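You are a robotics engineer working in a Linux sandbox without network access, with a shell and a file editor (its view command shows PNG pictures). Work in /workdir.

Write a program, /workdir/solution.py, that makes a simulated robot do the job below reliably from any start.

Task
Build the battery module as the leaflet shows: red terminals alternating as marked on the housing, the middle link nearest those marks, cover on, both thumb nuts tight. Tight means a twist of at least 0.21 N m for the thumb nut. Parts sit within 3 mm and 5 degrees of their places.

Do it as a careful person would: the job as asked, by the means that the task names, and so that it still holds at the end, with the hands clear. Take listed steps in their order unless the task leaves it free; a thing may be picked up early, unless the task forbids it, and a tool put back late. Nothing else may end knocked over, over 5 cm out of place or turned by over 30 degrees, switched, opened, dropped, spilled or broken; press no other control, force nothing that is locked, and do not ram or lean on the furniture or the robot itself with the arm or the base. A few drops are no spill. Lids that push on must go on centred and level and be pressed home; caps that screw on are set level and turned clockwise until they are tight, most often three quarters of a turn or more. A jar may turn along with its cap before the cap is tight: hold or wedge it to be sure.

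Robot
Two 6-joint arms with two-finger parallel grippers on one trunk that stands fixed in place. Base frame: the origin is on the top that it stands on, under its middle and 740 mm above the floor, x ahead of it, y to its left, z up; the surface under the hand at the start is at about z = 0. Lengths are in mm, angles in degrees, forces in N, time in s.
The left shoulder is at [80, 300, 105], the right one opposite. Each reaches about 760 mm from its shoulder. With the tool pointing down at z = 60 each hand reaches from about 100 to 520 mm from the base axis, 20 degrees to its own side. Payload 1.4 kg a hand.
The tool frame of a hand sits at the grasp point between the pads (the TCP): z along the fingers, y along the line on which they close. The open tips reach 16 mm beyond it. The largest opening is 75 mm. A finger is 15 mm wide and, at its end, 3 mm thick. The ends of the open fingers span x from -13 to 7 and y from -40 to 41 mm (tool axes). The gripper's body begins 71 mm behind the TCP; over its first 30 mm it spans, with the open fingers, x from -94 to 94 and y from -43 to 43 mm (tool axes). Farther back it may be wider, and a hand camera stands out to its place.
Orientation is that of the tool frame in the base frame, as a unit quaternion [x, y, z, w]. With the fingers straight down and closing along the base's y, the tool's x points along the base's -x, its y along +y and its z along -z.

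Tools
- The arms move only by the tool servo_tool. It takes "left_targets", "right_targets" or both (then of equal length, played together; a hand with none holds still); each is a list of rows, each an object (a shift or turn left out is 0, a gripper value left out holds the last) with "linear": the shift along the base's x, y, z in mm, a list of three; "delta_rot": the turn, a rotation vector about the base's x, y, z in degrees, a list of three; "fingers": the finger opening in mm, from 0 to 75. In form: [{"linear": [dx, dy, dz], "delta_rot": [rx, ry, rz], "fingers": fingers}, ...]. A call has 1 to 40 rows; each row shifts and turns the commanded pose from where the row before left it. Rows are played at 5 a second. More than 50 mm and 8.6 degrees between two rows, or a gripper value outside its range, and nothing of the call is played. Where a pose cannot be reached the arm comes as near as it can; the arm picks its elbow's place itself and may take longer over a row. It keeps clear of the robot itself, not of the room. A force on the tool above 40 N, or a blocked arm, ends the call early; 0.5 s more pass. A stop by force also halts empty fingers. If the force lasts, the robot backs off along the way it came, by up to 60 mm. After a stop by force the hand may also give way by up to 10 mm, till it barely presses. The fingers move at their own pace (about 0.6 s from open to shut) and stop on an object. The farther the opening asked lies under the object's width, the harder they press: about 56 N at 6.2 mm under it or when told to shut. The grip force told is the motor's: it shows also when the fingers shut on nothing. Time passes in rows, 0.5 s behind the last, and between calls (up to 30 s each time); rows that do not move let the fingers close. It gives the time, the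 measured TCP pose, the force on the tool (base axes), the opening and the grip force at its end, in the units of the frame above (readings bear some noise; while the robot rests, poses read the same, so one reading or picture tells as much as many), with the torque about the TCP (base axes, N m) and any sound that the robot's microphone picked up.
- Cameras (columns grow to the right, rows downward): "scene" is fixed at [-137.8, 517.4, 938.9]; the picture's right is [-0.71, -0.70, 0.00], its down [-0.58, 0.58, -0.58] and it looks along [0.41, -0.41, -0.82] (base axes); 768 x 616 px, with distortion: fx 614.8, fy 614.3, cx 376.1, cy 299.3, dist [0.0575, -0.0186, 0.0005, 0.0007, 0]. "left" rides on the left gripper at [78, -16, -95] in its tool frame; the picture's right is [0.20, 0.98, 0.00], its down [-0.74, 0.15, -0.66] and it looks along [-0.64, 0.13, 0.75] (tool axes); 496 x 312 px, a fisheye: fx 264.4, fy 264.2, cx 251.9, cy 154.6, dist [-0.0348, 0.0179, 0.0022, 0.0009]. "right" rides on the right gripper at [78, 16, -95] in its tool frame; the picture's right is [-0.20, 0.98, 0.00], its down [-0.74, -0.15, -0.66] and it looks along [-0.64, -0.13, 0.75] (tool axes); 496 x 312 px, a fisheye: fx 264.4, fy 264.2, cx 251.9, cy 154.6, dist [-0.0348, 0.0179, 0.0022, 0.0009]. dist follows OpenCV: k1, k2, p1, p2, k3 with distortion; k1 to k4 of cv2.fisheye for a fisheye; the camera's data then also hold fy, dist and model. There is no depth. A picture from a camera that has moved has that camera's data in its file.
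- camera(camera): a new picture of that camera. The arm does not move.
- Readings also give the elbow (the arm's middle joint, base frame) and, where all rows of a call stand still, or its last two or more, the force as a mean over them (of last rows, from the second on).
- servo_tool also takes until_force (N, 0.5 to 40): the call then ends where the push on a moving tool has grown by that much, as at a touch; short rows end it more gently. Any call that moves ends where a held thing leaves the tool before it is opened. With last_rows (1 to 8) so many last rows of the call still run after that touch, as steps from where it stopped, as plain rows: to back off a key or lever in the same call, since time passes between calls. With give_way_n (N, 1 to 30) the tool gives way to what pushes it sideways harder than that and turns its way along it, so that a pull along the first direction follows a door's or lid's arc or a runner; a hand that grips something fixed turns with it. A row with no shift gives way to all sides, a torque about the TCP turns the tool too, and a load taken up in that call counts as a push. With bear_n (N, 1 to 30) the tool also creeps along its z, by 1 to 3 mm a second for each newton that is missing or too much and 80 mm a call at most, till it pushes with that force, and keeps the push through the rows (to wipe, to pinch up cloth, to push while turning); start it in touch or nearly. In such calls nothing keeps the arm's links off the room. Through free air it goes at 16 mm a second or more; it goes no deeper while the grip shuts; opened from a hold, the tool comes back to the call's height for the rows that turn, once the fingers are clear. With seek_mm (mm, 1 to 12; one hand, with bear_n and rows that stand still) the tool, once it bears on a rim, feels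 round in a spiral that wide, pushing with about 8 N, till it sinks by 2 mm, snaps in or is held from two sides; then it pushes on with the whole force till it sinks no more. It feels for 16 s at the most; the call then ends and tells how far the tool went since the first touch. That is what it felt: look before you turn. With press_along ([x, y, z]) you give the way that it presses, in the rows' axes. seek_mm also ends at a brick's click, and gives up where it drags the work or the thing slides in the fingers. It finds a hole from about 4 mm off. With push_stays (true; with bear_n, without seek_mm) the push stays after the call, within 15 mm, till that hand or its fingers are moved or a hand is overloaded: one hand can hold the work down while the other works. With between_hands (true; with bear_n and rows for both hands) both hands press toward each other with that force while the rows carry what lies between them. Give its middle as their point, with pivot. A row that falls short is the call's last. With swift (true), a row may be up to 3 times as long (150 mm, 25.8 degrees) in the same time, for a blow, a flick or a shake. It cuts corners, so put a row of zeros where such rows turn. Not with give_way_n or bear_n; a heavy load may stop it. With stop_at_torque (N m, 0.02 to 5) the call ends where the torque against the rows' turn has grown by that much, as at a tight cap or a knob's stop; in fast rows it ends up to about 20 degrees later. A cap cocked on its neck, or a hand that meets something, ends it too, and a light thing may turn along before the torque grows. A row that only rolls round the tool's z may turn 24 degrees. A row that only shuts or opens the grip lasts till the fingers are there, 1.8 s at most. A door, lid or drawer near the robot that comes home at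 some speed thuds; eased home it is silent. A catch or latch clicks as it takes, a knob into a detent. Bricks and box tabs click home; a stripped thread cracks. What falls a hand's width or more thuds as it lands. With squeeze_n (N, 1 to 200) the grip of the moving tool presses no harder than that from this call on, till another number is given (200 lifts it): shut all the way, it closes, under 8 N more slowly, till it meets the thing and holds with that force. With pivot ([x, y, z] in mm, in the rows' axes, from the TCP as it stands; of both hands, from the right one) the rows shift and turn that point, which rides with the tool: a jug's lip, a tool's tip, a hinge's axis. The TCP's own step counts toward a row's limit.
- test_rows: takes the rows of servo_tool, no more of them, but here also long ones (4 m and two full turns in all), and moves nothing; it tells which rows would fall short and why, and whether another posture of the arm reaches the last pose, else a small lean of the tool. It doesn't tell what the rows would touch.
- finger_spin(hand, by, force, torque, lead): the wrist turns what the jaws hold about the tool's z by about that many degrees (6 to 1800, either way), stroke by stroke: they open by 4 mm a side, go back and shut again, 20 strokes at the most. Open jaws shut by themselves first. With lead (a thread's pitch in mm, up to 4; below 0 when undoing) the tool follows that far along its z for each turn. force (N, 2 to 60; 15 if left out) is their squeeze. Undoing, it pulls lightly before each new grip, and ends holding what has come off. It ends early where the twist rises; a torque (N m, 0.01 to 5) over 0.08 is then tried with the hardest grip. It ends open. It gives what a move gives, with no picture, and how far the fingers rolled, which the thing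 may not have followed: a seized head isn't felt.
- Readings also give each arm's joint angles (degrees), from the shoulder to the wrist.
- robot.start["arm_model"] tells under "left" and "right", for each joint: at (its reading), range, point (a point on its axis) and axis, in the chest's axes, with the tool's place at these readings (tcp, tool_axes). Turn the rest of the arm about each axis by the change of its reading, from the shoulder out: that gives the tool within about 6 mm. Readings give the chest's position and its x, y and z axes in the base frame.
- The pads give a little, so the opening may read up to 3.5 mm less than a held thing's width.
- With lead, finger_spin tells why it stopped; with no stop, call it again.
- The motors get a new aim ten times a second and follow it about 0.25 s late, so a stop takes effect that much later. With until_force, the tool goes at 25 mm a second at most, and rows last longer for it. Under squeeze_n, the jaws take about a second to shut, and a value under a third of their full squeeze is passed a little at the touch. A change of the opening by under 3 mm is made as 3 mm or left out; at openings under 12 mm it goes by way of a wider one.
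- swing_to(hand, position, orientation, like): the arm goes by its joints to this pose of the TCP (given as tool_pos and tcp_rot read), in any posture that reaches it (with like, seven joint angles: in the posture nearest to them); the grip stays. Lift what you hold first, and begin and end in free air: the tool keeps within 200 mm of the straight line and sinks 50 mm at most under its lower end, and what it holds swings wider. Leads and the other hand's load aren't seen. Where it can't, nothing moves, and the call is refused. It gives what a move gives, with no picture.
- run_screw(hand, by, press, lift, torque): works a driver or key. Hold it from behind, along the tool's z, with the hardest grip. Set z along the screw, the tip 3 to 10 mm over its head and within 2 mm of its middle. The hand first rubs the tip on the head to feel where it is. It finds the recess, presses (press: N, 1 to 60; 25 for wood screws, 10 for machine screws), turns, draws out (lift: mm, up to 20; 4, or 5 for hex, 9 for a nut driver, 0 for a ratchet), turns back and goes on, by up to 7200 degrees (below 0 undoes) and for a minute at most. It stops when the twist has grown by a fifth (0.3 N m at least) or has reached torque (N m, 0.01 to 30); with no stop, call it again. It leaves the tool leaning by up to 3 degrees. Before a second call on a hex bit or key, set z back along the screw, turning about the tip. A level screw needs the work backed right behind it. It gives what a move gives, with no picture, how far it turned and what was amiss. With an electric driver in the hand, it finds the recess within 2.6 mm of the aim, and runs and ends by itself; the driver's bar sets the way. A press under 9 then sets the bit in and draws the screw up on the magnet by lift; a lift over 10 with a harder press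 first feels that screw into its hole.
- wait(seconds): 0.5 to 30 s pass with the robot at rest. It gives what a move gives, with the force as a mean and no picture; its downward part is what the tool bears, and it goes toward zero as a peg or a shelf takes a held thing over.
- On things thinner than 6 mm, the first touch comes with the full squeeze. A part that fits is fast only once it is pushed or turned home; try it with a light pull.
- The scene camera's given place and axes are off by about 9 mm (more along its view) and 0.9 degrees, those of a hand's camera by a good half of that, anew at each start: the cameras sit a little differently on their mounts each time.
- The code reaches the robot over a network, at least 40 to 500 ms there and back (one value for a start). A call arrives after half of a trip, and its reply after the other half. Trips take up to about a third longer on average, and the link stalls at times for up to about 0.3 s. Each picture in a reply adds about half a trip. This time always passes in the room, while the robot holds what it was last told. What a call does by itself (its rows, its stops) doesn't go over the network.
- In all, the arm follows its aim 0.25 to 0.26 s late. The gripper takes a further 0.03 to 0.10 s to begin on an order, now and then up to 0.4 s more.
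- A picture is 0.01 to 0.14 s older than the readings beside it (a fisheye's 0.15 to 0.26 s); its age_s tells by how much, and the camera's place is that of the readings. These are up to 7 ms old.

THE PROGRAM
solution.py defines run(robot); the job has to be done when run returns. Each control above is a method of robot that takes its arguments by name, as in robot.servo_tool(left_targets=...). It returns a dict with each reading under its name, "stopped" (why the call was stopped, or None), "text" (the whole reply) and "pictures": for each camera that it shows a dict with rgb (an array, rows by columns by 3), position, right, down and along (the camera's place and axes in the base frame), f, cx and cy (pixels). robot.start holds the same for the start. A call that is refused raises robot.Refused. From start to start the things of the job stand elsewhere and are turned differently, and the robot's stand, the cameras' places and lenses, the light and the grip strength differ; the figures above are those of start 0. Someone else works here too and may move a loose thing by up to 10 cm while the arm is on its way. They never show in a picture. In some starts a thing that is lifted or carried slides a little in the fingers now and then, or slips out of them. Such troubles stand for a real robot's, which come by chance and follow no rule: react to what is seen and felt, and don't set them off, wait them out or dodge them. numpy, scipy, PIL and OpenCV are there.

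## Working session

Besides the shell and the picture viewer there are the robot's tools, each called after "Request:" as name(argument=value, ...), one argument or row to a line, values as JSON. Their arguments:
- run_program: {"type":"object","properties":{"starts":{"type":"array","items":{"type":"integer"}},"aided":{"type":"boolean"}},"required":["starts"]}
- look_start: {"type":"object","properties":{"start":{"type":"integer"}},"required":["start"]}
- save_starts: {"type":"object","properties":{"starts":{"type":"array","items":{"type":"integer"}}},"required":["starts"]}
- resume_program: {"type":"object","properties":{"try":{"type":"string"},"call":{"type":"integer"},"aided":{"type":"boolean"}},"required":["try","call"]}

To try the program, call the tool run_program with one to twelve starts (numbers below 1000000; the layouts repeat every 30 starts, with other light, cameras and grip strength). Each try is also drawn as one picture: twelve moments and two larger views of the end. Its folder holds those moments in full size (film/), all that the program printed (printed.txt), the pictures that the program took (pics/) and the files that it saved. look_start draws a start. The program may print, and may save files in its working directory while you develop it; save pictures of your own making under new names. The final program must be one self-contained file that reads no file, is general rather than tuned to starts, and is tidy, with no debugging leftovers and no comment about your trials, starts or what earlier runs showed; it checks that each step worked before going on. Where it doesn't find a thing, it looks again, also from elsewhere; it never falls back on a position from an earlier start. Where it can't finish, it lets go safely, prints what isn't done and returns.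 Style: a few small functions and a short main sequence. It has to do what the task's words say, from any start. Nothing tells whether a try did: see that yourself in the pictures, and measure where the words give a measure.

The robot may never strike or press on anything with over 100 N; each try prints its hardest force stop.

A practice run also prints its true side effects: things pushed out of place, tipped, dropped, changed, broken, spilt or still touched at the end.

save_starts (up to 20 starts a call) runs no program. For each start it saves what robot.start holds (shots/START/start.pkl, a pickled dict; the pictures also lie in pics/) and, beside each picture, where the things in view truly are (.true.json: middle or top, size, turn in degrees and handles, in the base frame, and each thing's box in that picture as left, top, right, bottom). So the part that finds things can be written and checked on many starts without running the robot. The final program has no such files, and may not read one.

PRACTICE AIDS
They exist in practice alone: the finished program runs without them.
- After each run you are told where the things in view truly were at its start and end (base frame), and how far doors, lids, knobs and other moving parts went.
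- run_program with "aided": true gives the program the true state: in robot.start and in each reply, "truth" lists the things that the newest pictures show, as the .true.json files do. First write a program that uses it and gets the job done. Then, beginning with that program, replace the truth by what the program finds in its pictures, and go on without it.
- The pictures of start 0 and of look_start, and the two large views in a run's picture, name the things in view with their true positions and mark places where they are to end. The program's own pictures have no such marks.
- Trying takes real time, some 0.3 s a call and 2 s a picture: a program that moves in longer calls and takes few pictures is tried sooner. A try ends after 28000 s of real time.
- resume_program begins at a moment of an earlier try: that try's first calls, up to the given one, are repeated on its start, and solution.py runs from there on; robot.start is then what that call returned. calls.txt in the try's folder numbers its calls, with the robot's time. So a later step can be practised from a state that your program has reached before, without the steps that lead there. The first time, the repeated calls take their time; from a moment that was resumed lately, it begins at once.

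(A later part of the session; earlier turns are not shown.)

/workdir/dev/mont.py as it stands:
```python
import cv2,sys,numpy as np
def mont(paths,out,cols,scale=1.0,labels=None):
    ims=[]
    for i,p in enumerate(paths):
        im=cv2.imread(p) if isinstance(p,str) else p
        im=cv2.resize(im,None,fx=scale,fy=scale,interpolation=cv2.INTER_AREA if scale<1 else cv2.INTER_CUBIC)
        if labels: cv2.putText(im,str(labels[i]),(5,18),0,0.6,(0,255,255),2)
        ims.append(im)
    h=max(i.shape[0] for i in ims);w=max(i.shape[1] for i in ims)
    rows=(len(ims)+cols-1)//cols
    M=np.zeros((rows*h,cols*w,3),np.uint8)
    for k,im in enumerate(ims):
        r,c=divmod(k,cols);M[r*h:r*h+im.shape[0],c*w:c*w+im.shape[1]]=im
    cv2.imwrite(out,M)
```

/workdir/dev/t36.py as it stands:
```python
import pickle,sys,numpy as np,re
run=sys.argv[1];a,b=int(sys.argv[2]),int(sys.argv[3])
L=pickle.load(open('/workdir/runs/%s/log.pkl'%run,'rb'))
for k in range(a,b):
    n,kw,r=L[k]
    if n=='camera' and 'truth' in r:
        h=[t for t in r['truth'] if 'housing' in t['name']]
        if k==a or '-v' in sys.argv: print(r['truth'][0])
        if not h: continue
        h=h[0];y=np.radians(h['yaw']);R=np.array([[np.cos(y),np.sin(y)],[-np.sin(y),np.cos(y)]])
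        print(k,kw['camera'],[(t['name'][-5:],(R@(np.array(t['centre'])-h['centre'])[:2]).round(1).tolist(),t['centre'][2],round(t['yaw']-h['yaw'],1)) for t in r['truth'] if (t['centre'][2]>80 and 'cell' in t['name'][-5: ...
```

```bash
cd /workdir/dev; grep -n "MOVE cell" ../runs/023_start62/notes.txt | cut -c1-170; n=$(grep -n "MOVE cell" ../runs/023_start62/notes.txt | tail -1 | cut -d: -f1); sed -n "$n,$((n+34))p" ../runs/023_start62/notes.txt | cut -c1-190; grep -E "tap|lowered|MISHAP" ../runs/023_start62/notes.txt | awk -F'[][]' '{split($2,a," "); if(a[1]>430 && a[1]<490) print}' | tail -8 | cut -c1-150; python3 t36.py 023_start62 225 290
```

```text
94:[100 c272 r300] MOVE cell right (89,270,26) 60 0 17 -6.81 [271.5 82 0 0 0 123.3] [369.2 -154.3 16 0 0 89.2]
111:[127 c355 r368] MOVE cell right (89,90,30) 60 0 17 -8.31 [155.3 186.9 0 0 0 -57.8] [369.8 -116 16 0 0 -90.8]
128:[159 c452 r448] MOVE cell right (89,270,30) 60 0 17 -8.91 [468.5 -14.4 0 0 0 82.4] [370.4 -77.7 16 0 0 89.2]
134:[173 c487 r473] MOVE cell right (89,270,30) 60 0 17 -8.86 [468 -16.4 0 0 0 82.1] [370.4 -77.7 16 0 0 89.2]
143:[186 c520 r497] MOVE cell right (89,270,30) 60 0 17 -8.78 [465.5 -15.1 0 0 0 82.2] [370.4 -77.7 16 0 0 89.2]
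160:[220 c616 r577] MOVE cell left (85,0,46) 60 0 0 -9.85 [364.6 255.7 0 0 0 -27 ] [370.9 -39.4 16 0 0 -90.8]
[220 c616 r577] MOVE cell left (85,0,46) 60 0 0 -9.85 [364.6 255.7 0 0 0 -27 ] [370.9 -39.4 16 0 0 -90.8]
[224 c632 r586] locate cell 0.51 110 [-0.4 1.5 0 0 0 -5.3] [0.1 -0.6 0.1 0 0 -0.2]
[226 c636 r589] locate cell 0.57 126 [0.3 -1.6 0 0 0 -1.6] [0.4 -2.8 0.2 0.2 0 0.1]
[229 c645 r595] gripped 57.40 52.30 [-0.5 -0.4 -0.1 0.2 0 0 ]
[235 c660 r612] measure cell 0.56 [(87, 140), (8, 9), (34, 71), (170, 241)] [1.1 -0.5 2 0.1 -0.5 0 ]
[235 c660 r612] measure cell 0.56 [(87, 140), (8, 9), (35, 71), (170, 242)] [1.2 -0.5 2 0.1 -0.5 0 ]
[235 c660 r612] miss [-1.59 1.53 1.36 0.39 0.01 0.3 ] [-0.3 -0.4 -0.7 0 -0.7 0.1]
[238 c666 r619] measure cell 0.53 [(92, 140), (42, 83), (38, 97), (156, 213)] [-1.5 -0.2 0.1 0 0.5 0 ]
[238 c666 r619] measure cell 0.53 [(92, 140), (44, 83), (38, 97), (155, 213)] [-1.5 -0.3 0.1 0 0.4 0 ]
[238 c666 r619] miss [-0.06 -4.11 0.84 0.49 1.21 0.35] [-0.4 -0.5 -1 0 0.4 0.3]
[244 c682 r636] measure cell 0.48 [(87, 162), (43, 86), (46, 107), (149, 210)] [-1.7 -0.3 -0.1 0.1 1.9 0 ]
[244 c682 r636] measure cell 0.49 [(87, 162), (43, 86), (49, 108), (153, 210)] [-1.8 -0.3 -0.1 0 2 0 ]
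[244 c682 r637] miss [0.79 0.98 1.41 -0.02 1.33 0.07] [-1.3 -0.4 0 0 1.9 0 ]
[246 c690 r643] tap 0 [0.1 -0.6 44 -0.1 0 0 ] [0 0 0 0 0 0.]
[247 c694 r647] lowered 27 [3.5 0.3 39.8 0.7 -1.4 -0.1] [-7.7 3.9 -4.4]
[250 c704 r655] tap 1 [1.1 -1 44.3 -0.1 0.1 0 ] [0 0 0 0 0 0.]
[251 c708 r658] lowered 27 [3.5 -1.1 37.5 0.6 -1.3 -0.5] [1.3 1 0.9]
[252 c712 r661] tap 2 [1.2 1.3 43.7 0.2 -0.4 -0.1] [0 0 0 0 0 0.]
[253 c715 r665] lowered 27 [5.2 3.3 38.9 1.2 -1.4 -0.3] [4.6 -1.9 0.2]
[255 c722 r671] tap 3 [-1.8 -1.2 44.5 0 0 0 ] [0 0 0 0 0 0.]
[256 c726 r675] lowered 27 [6 5.1 38.5 1.5 -1.5 -0.3] [0.6 -0.5 -0.8]
[259 c729 r680] measure cell 0.33 [(44, 130), (46, 97), (35, 100), (155, 203)] [0.8 0.5 0.1 0 0.1 0 ]
[259 c729 r681] measure cell 0.32 [(41, 130), (47, 97), (34, 100), (154, 203)] [0.9 0.5 0.1 0 0 0 ]
[259 c729 r681] miss [3.03 0.88 -3.76 0.09 -2.06 -0.05] [-0.9 0.1 -0.8 -0.2 0 -0.1]
[264 c741 r693] measure cell 0.34 [(58, 159), (43, 87), (33, 103), (158, 201)] [-4 0.5 -1 0.1 3.1 0 ]
[264 c741 r693] measure cell 0.35 [(59, 160), (43, 87), (35, 103), (156, 201)] [-6.3 0.4 -1 0.1 4.3 0 ]
[264 c741 r693] miss [-5.74 0.07 -0.87 0.02 3.37 -0.17] [-0.5 0.2 -0.3 -0.1 3.1 0.1]
[270 c757 r709] measure cell 0.38 [(63, 160), (40, 89), (39, 98), (159, 200)] [-0.5 0.6 -0.1 0 1.2 0 ]
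[270 c757 r709] measure cell 0.38 [(63, 160), (40, 89), (39, 98), (159, 200)] [-0.5 0.6 -0.1 0 1.2 0 ]
[270 c757 r709] miss [4.38 1.13 -0.52 0.02 -2.14 -0.21] [-0.4 0.1 -0.4 -0.2 1.1 0.2]
[276 c772 r725] measure cell 0.34 [(47, 130), (42, 84), (34, 103), (157, 198)] [-1.3 0.6 0.5 0 0.6 0 ]
[276 c772 r725] measure cell 0.34 [(46, 130), (42, 83), (35, 103), (156, 198)] [-1.4 0.6 0.5 0 0.6 0 ]
[276 c772 r725] miss [0.16 2.24 3.04 0.15 -0.34 -0.09] [0 0.1 -1.9 -0.2 0.5 0.2]
[278 c780 r732] tap 4 [3.1 -0.3 44.5 -0.1 0 0 ] [0 0 0 0 0 0.]
[279 c784 r735] lowered 27 [4 0.2 35.2 0.5 -1.2 -0.5] [2.2 -1.4 0.1]
[473 c1400 r1274] tap 17 [0.2 -1.5 43.1 -0.2 0.2 0 ] [0 0 0 0 0 0.]
[474 c1404 r1277] lowered 27 [7.4 1.4 32.9 0.6 -1.5 -0.7] [7.2 -5 1.7]
[476 c1411 r1283] tap 18 [-1.1 1.2 44.5 0.1 -0.1 0 ] [0 0 0 0 0 0.]
[477 c1415 r1287] lowered 27 [8.5 1.7 35.6 0.5 -1.7 -0.7] [5.5 -4.4 0.1]
[478 c1418 r1290] tap 19 [-0.5 -0.8 44.5 -0.1 0 -0.2] [0 0 0 0 0 0.]
[479 c1422 r1293] lowered 27 [3.2 1.8 39.8 0.9 -1 0.1] [-1.1 -0.5 -1.7]
[486 c1441 r1309] tap 20 [0.7 -0.2 41.9 -0.2 0.3 -0.1] [0 0 0 0 0 0.]
[487 c1445 r1312] lowered 27 [7.1 -0.5 35.2 0.3 -1.6 -0.9] [1.2 -0.3 -1.5]
226 left []
234 left [(' cell', [-58.0, 1.0], 177.0, 6.0)]
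235 right [(' cell', [-58.0, 1.0], 177.0, 6.0)]
237 left [(' cell', [-55.0, -3.0], 118.0, 6.0)]
238 right [(' cell', [-55.0, -3.0], 118.0, 6.0)]
243 left [(' cell', [-55.0, 3.0], 119.0, 5.0)]
244 right [(' cell', [-55.0, 3.0], 119.0, 5.0)]
258 left [(' cell', [-60.0, 3.0], 113.0, 4.0)]
259 right [(' cell', [-60.0, 3.0], 113.0, 4.0)]
263 left [(' cell', [-61.0, 2.0], 117.0, 4.0)]
264 right [(' cell', [-61.0, 2.0], 117.0, 4.0)]
269 left [(' cell', [-58.0, 3.0], 117.0, 4.0)]
270 right [(' cell', [-58.0, 3.0], 117.0, 4.0)]
275 left [(' cell', [-61.0, 4.0], 120.0, 4.0)]
276 right [(' cell', [-61.0, 4.0], 120.0, 4.0)]
```

```bash
cd /workdir/dev; python3 -c "
from mont import mont
d='../runs/023_start62/'
mont([d+'v224_loc.jpg',d+'v226_loc.jpg',d+'v159_loc.jpg' if 0 else sorted(__import__('glob').glob(d+'v16*_loc.jpg'))[-1],sorted(__import__('glob').glob(d+'v17*_loc.jpg'))[-1]],'/tmp/a.jpg',2,.75)"; grep -hE "MOVE|gripped" ../runs/019*/notes.txt ../runs/020*/notes.txt ../runs/023*/notes.txt | awk '{if($4=="MOVE")k=$5; else a[k]=a[k]" "substr($5,1,4)} END{for(k in a)print k,a[k]}' | while read k r; do echo $k $(echo $r | tr ' ' '\n' | sort -n | uniq -c | awk '{printf "%s×%s ",$2,$1}'); done; sed -n 128,150p ../runs/023_start62/notes.txt | cut -c1-170
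```

```text
separator 2.90×5 3.00×6 3.10×25
nut 25.1×2 25.2×3 25.3×1 25.4×1 26.3×1 26.4×1 26.5×3 26.6×2 26.7×2 26.9×4 27.1×1
cell 25.5×6 25.6×5 25.7×17 25.8×9 25.9×4 55.6×7 55.7×14 55.8×3 55.9×1 56.2×1 57.4×1
link 15.9×2 16.0×2 16.1×4 16.2×2 16.8×11 16.9×2 17.0×7 17.1×1 17.2×1
cover 13.4×1 59.3×1 59.4×5 59.5×1 59.7×1
[159 c452 r448] MOVE cell right (89,270,30) 60 0 17 -8.91 [468.5 -14.4 0 0 0 82.4] [370.4 -77.7 16 0 0 89.2]
[163 c463 r456] locate cell 0.56 99 [0.5 4.4 0 0 0 -0.4] [0 0.2 -0.1 0 0 0.1]
[166 c470 r461] locate cell 0.24 81 [-0.8 -2.3 0 0 0 -0.4] [0 -0.1 0.2 0.1 -0.1 0 ]
[166 c470 r461] MISHAP the cell is no longer where it was
[173 c487 r472] spot cell [468 -16.4 0 0 0 82.1] 0.72 2
[173 c487 r472] checkpoint
[173 c487 r473] MOVE cell right (89,270,30) 60 0 17 -8.86 [468 -16.4 0 0 0 82.1] [370.4 -77.7 16 0 0 89.2]
[177 c502 r483] locate cell 0.57 95 [1 2.6 0 0 0 -0.4] [0.1 0.6 -0.2 0.1 0 0.1]
[179 c507 r486] locate cell 0.20 77 [0.4 -1.5 0 0 0 0.2] [0 -0.3 0.2 0.1 0 0 ]
[179 c507 r486] MISHAP the cell is no longer where it was
[186 c520 r495] spot cell [465.5 -15.1 0 0 0 82.2] 0.68 2
[186 c520 r495] spot cell [482.1 -75.4 0 0 0 99.8] 0.10 2
[186 c520 r496] spot cell [457.2 -48.7 0 0 0 -168.4] 0.04 2
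[186 c520 r496] spot cell [479.6 -33.5 0 0 0 173.2] 0.36 2
[186 c520 r496] checkpoint
[186 c520 r497] MOVE cell right (89,270,30) 60 0 17 -8.78 [465.5 -15.1 0 0 0 82.2] [370.4 -77.7 16 0 0 89.2]
[190 c531 r504] locate cell 0.45 105 [0.4 1.7 0 0 0 0 ] [0 0.5 -0.2 0.1 0 0 ]
[192 c535 r506] locate cell 0.45 92 [-0.5 -3.2 0 0 0 -0.4] [-0.1 -0.1 0.1 0 0 0 ]
[198 c555 r516] gripped 25.80 53.30 [-0.2 0.7 -1.1 -0.3 -0.1 0.1]
[207 c585 r545] measure cell 0.62 [(67, 119), (47, 76), (38, 41), (168, 246)] [0 0.7 -0.3 -0.3 0 0 ]
[207 c585 r545] measure cell 0.62 [(65, 119), (46, 77), (39, 41), (167, 246)] [0.1 0.8 -0.3 -0.3 0 0 ]
[207 c585 r545] miss [-0.96 2.27 -1.41 0.08 0 0.14] [1.4 0 -0.3 0 -0.5 0 ]
[210 c590 r553] measure cell 0.55 [(71, 123), (139, 234), (33, 56), (156, 239)] [0.2 -0.7 -0.1 -0.7 0 0 ]
```

View /tmp/a.jpg

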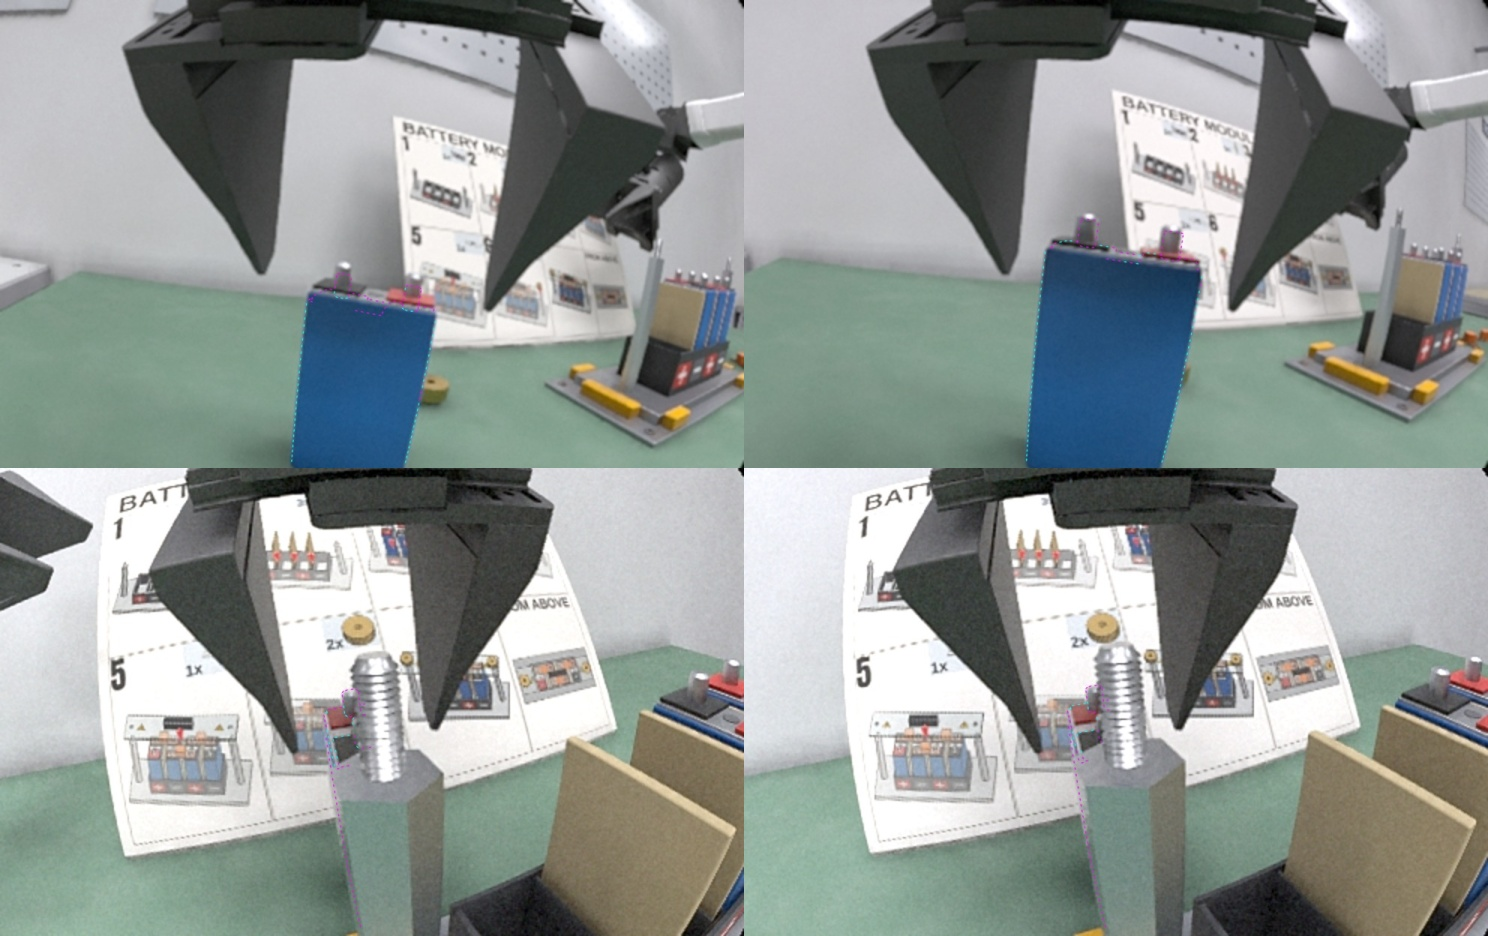

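```bash
cd /workdir/src; wc -l *.py; cat a_frames.py b_shapes.py c_parts.py
```

```text
   84 a_frames.py
   75 b_shapes.py
   87 c_parts.py
  227 d_view.py
  195 e_arm.py
  246 f_plan.py
  120 g_find.py
  221 h_bench.py
  359 i_work.py
   16 j_main.py
 1630 total
"""Builds the battery module: separators, cells, links, cover, thumb nuts.

Every part has a solid model whose outline is fitted to the edges in the pictures. The housing
is the landmark that calibrates the arms. Lengths are in mm and angles in degrees.
"""
import contextlib
import copy
import functools
import itertools
from collections import namedtuple

import cv2
import numpy as np
from numpy.linalg import inv, norm
from scipy.spatial.transform import Rotation


class Trouble(Exception):
    """A step did not work."""


class Barred(Trouble):
    """An arm has no free way."""


# ---------------------------------------------------------------- frames

def shift(x=0.0, y=0.0, z=0.0):
    pose = np.eye(4)
    pose[:3, 3] = x, y, z
    return pose


def turn(axis, degrees):
    """The turn about axis 0, 1 or 2; an array of angles gives an array of turns."""
    angle = np.radians(degrees)
    i, j = (axis + 1) % 3, (axis + 2) % 3
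    pose = np.tile(np.eye(4), np.shape(angle) + (1, 1))
    pose[..., i, i] = pose[..., j, j] = np.cos(angle)
    pose[..., j, i] = np.sin(angle)
    pose[..., i, j] = -np.sin(angle)
    return pose


def frame(position, axes):
    pose = shift(*position)
    pose[:3, :3] = axes
    return pose


def to_pose(step):
    """The pose for a step of six numbers: a shift and a rotation vector."""
    return frame(step[:3], Rotation.from_rotvec(step[3:], degrees=True).as_matrix())


def to_step(pose):
    spin = Rotation.from_matrix(pose[..., :3, :3]).as_rotvec(degrees=True)
    return np.concatenate([pose[..., :3, 3], spin], -1)


def carry(pose, points):
    """Points of a frame, seen from outside it; the pose may be an array of poses."""
    return np.asarray(points, float) @ pose[..., :3, :3].swapaxes(-1, -2) + pose[..., None, :3, 3]


def blend(first, second, share):
    """The pose that share of the way from the first to the second."""
    return first @ to_pose(share * to_step(inv(first) @ second))


def apart(first, second):
    """The distance and the angle between two poses."""
    step = to_step(inv(first) @ second)
    return np.array([norm(step[:3]), norm(step[3:])])


def yaw(pose):
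    return np.degrees(np.arctan2(pose[1, 0], pose[0, 0]))


def unit(vectors):
    return vectors / (norm(vectors, axis=-1, keepdims=True) + 1e-12)


# ---------------------------------------------------------------- shapes

# OTHER stands for any colour; BULK is for rough shapes, whose outlines are not fitted.
TABLE, STEEL, BLACK, AMBER, RED, BLUE, TAN, ORANGE, COPPER, BRASS, YELLOW, PAPER, OTHER, BULK = range(14)


def prism(corners, bottom, top, colour):
    return [(x, y, bottom) for x, y in corners], [(x, y, top) for x, y in corners], colour


def box(x, y, length, width, bottom, top, colour):
    signs = (-1, -1), (1, -1), (1, 1), (-1, 1)
    return prism([(x + i * length / 2, y + j * width / 2) for i, j in signs], bottom, top, colour)


def rod(x, y, radius, bottom, top, colour, sides=12):
    angles = np.arange(sides) * 2 * np.pi / sides
    return prism(np.c_[x + radius * np.cos(angles), y + radius * np.sin(angles)], bottom, top, colour)


class Model:
    """Convex solids, each given by its bottom ring, top ring and colour, with a margin to keep."""

    def __init__(self, solids, margin=0):
        self.margin = margin
        self.solids = [(np.array(low, float), np.array(high, float), colour) for low, high, colour in solids]
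        normals, offsets, edges = [], [], []
        for low, high, _ in self.solids:
            low2, high2 = np.roll(low, -1, 0), np.roll(high, -1, 0)
            faces = np.vstack([np.cross(high2 - low, high - low2),
                               np.cross(low, low2).sum(0), np.cross(high, high2).sum(0)])
            middles = np.vstack([(low + low2 + high + high2) / 4, low.mean(0), high.mean(0)])
            faces = unit(faces * ((middles - middles[-2:].mean(0)) * faces).sum(1, keepdims=True))
            normals.append(faces)
            offsets.append((faces * middles).sum(1))
            sides = faces[:-2]
            for edge in ((low, low2, sides, faces[-2]), (high, high2, sides, faces[-1]),
                         (low, high, sides, np.roll(sides, 1, 0))):
                edges.append(np.stack(np.broadcast_arrays(*edge), 1))
        self.first_face = np.cumsum([0] + [len(faces) for faces in normals[:-1]])
        self.normals, self.offsets, self.edges = np.vstack(normals), np.concatenate(offsets), np.vstack(edges)
        self.colours = np.array([colour for _, _, colour in solids])
        self.edge_colours = np.repeat(self.colours, [3 * len(low) for low, _, _ in solids])
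        self.low, self.high = self.edges[:, 0].min(0), self.edges[:, 0].max(0)
        self.middle, self.radius = (self.low + self.high) / 2, norm(self.high - self.low) / 2

    def distance(self, points):
        """How far the points lie outside (negative: inside); near corners it errs on the low side."""
        return np.maximum.reduceat(points @ self.normals.T - self.offsets, self.first_face, 1).min(1)

    def cast(self, pose, rays):
        """Depth and colour where rays from the origin first meet the model at this pose."""
        slopes = (rays @ pose[:3, :3] @ self.normals.T).astype(np.float32)
        slopes[slopes == 0] = 1e-9
        depths = (self.offsets - self.normals @ inv(pose)[:3, 3]).astype(np.float32) / slopes
        enter = np.maximum.reduceat(np.where(slopes < 0, depths, 0), self.first_face, 1)
        leave = np.minimum.reduceat(np.where(slopes > 0, depths, 1e5), self.first_face, 1)
        enter[enter >= leave] = np.inf
        return enter.min(1), self.colours[enter.argmin(1)]

    def skin(self):
        """Points all over the surface."""
        points, spacing = [], 9 + 1.3 * self.margin
        for low, high, _ in self.solids:
            quads = [(low[k - 1], low[k], high[k - 1], high[k]) for k in range(len(low))]
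            quads += [ring[np.array([0, 1, 3, 2]) * len(ring) // 4] for ring in (low, high)]
            for a, b, c, d in quads:
                for t in np.linspace(0, 1, int(max(norm(c - a), norm(d - b)) / spacing) + 2):
                    start, end = a + t * (c - a), b + t * (d - b)
                    points.append(np.linspace(start, end, int(norm(end - start) / spacing) + 2))
        points = np.vstack(points)
        return points[np.unique(np.round(points / (0.6 * spacing)), axis=0, return_index=True)[1]]


PITCH, FLOOR, RIM, POST, SHOULDER, STUD = 38.3, 16, 55.5, 102.5, 132.5, 148
CELL_TOP, TERMINAL, ROW, COVER_THICK = 98, 108, 16, 5
SLOTS = [shift(x, 0, 8) for x in (-42, 0, 42)]
BOTH = -1, 1
# The leaflet's steps, with the seats in the housing's frame; its marks are on the side of negative y.
SEATS = {
    'separator': [shift(k * PITCH, 0, FLOOR) for k in (-1, 0, 1)],
    'cell': [shift((k - 1.5) * PITCH, 0, FLOOR) @ turn(2, 180 * k) for k in range(4)],
    'link': [shift(k * PITCH, ROW if k else -ROW, FLOOR + CELL_TOP) for k in (-1, 0, 1)],
    'cover': [shift(0, 0, SHOULDER)],
    'nut': [shift(POST * i, 0, SHOULDER + COVER_THICK) for i in BOTH]}

MODELS = {
    'housing': Model(
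        [box(0, 0, 287.4, 127.3, 0, 6, STEEL), box(0, 0, 240, 100, 6, FLOOR, STEEL)]
        + [box(100 * i, 57 * j, 28.7, 12, 6, 17, AMBER) for i in BOTH for j in BOTH]
        + [box(127.6 * i, 0, 12, 58.8, 6, 17, AMBER) for i in BOTH]
        + [box(0, 30.7 * j, 149, 3.5, FLOOR, RIM, BLACK) for j in BOTH]
        + [box(72.8 * i, 0, 3.5, 64.8, FLOOR, RIM, BLACK) for i in BOTH]
        + [box(k * PITCH, 0, 11, 62, FLOOR, RIM - 2, BLACK) for k in (-1, 0, 1)]
        + [box(k * PITCH, -32.4, 28, .4, 22.8, 44.7, RED) for k in (-1.5, .5)]
        + [rod(POST * i, 0, 7.25, FLOOR, SHOULDER, STEEL, 6) for i in BOTH]
        + [rod(POST * i, 0, 3, SHOULDER, STUD, STEEL, 8) for i in BOTH]),
    'leaflet': Model(
        [([(-210, -95, 0), (210, -95, 0), (210, -88, 0), (-210, -88, 0)],
          [(-210, 56, 262), (210, 56, 262), (210, 63, 262), (-210, 63, 262)], PAPER),
         box(0, 4, 420, 184, 0, 3, BULK), box(0, 20, 300, 8, 0, 180, BULK)]),
    'holder': Model([box(0, 0, 123, 70, 0, 7.5, STEEL), box(0, 0, 99, 69, 7.5, 32, STEEL)]),
    'separator': Model([box(0, 0, 4, 55.4, 0, 93.7, TAN)]),
    'cell': Model(
        [box(0, 0, 25.6, 55.4, 0, 96, BLUE), box(0, 0, 24.5, 54, 96, 96.3, STEEL),
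         box(0, -ROW, 21.3, 20.3, 96, CELL_TOP, RED), box(0, ROW, 21.3, 20.3, 96, CELL_TOP, BLACK)]
        + [rod(0, ROW * j, 3.5, CELL_TOP, TERMINAL, STEEL, 8) for j in BOTH]),
    'link': Model(
        [box(0, 0, 56, 17, 0, 2, COPPER), box(0, 0, 17.3, 16.5, 2, 16.5, ORANGE)]
        + [rod(19.1 * i, 0, 4.9, 1.9, 2.1, OTHER) for i in BOTH]),
    'cover': Model(
        [box(0, 0, 232, 58, 4.5, COVER_THICK, OTHER), box(0, 0, 60, 12.4, COVER_THICK, 25, BLACK)]
        + [prism([(82 * i - 7.3, -7), (82 * i + 7.3, -7), (82 * i, 6.5)], 5, 5.1, YELLOW) for i in BOTH]),
    'nut': Model([rod(0, 0, 14.1, 5, 16, BRASS, 20), rod(0, 0, 6, 0, 5, BULK, 8), rod(0, 0, 3.1, 16, 16.1, BLACK, 8)]),
    'mast': Model([rod(0, 0, 50, 0, 45, BULK), rod(0, 0, 42, 45, 75, BULK),
                   (rod(0, 0, 26, 75, 650, BULK, 8)[0], rod(-200, 0, 30, 75, 650, BULK, 8)[1], BULK)]),
    'wall': Model([box(0, 100, 2000, 200, 0, 900, BULK)]),
}

# Cuts through a finger, from its tip: z, front and back x, inner and outer y beyond the gap.
FINGER_CUTS = [(14.2, 5.7, -5.5, .1, 2.9), (-1.6, 5.7, -19.6, .2, 5.5),
               (-15.1, 6.1, -32, 1.1, 8.1), (-51, 6.1, -64.3, 3.2, 23.1)]


def finger(sign):
    rings = [[(front, sign * inner, z), (front, sign * outer, z), (back, sign * outer, z), (back, sign * inner, z)]
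             for z, front, back, inner, outer in FINGER_CUTS]
    solids = [(low, high, BLACK) for low, high in zip(rings, rings[1:])]
    return Model(solids + [box(-45, sign * 14, 103, 26, -68, -51, BULK)])


FINGERS = {sign: finger(sign) for sign in BOTH}
GRIPPER = Model([box(-42, 0, 94, 90, -95, -66, BULK), rod(-44, 0, 32, -170, -95, BULK, 8)], 6)
CAMERA = Model([box(0, 0, 30, 30, -26, 4, BULK)], 4)
LINKS = [Model([rod(0, 0, 54, -105, 40, BULK)], 3)] + [Model([solid], 15) for solid in (
    box(0, 0, 64, 84, 25, 295, BULK), box(-52, 0, 76, 70, -20, 275, BULK),
    box(0, 0, 64, 70, -25, 50, BULK), box(-32, 0, 126, 60, -30, 30, BULK))]


class Thing:
    """Something with a shape and a pose; once it is part of the module it also has a seat."""

    def __init__(self, kind, pose, model=None, margin=0):
        self.kind, self.pose, self.model, self.margin, self.seat = kind, pose, model or MODELS[kind], margin, None


def joined(things):
    """The things as one rigid body, in the frame of the first."""
    slots = [inv(things[0].pose) @ thing.pose for thing in things]
    solids = [(carry(slot, low), carry(slot, high), colour)
              for thing, slot in zip(things, slots) for low, high, colour in thing.model.solids]
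    return Thing(things[0].kind, things[0].pose, Model(solids))


def move_together(things, pose):
    """Moves the things as one rigid body, so that the first gets this pose."""
    change = pose @ inv(things[0].pose)
    for thing in things:
        thing.pose = change @ thing.pose
```

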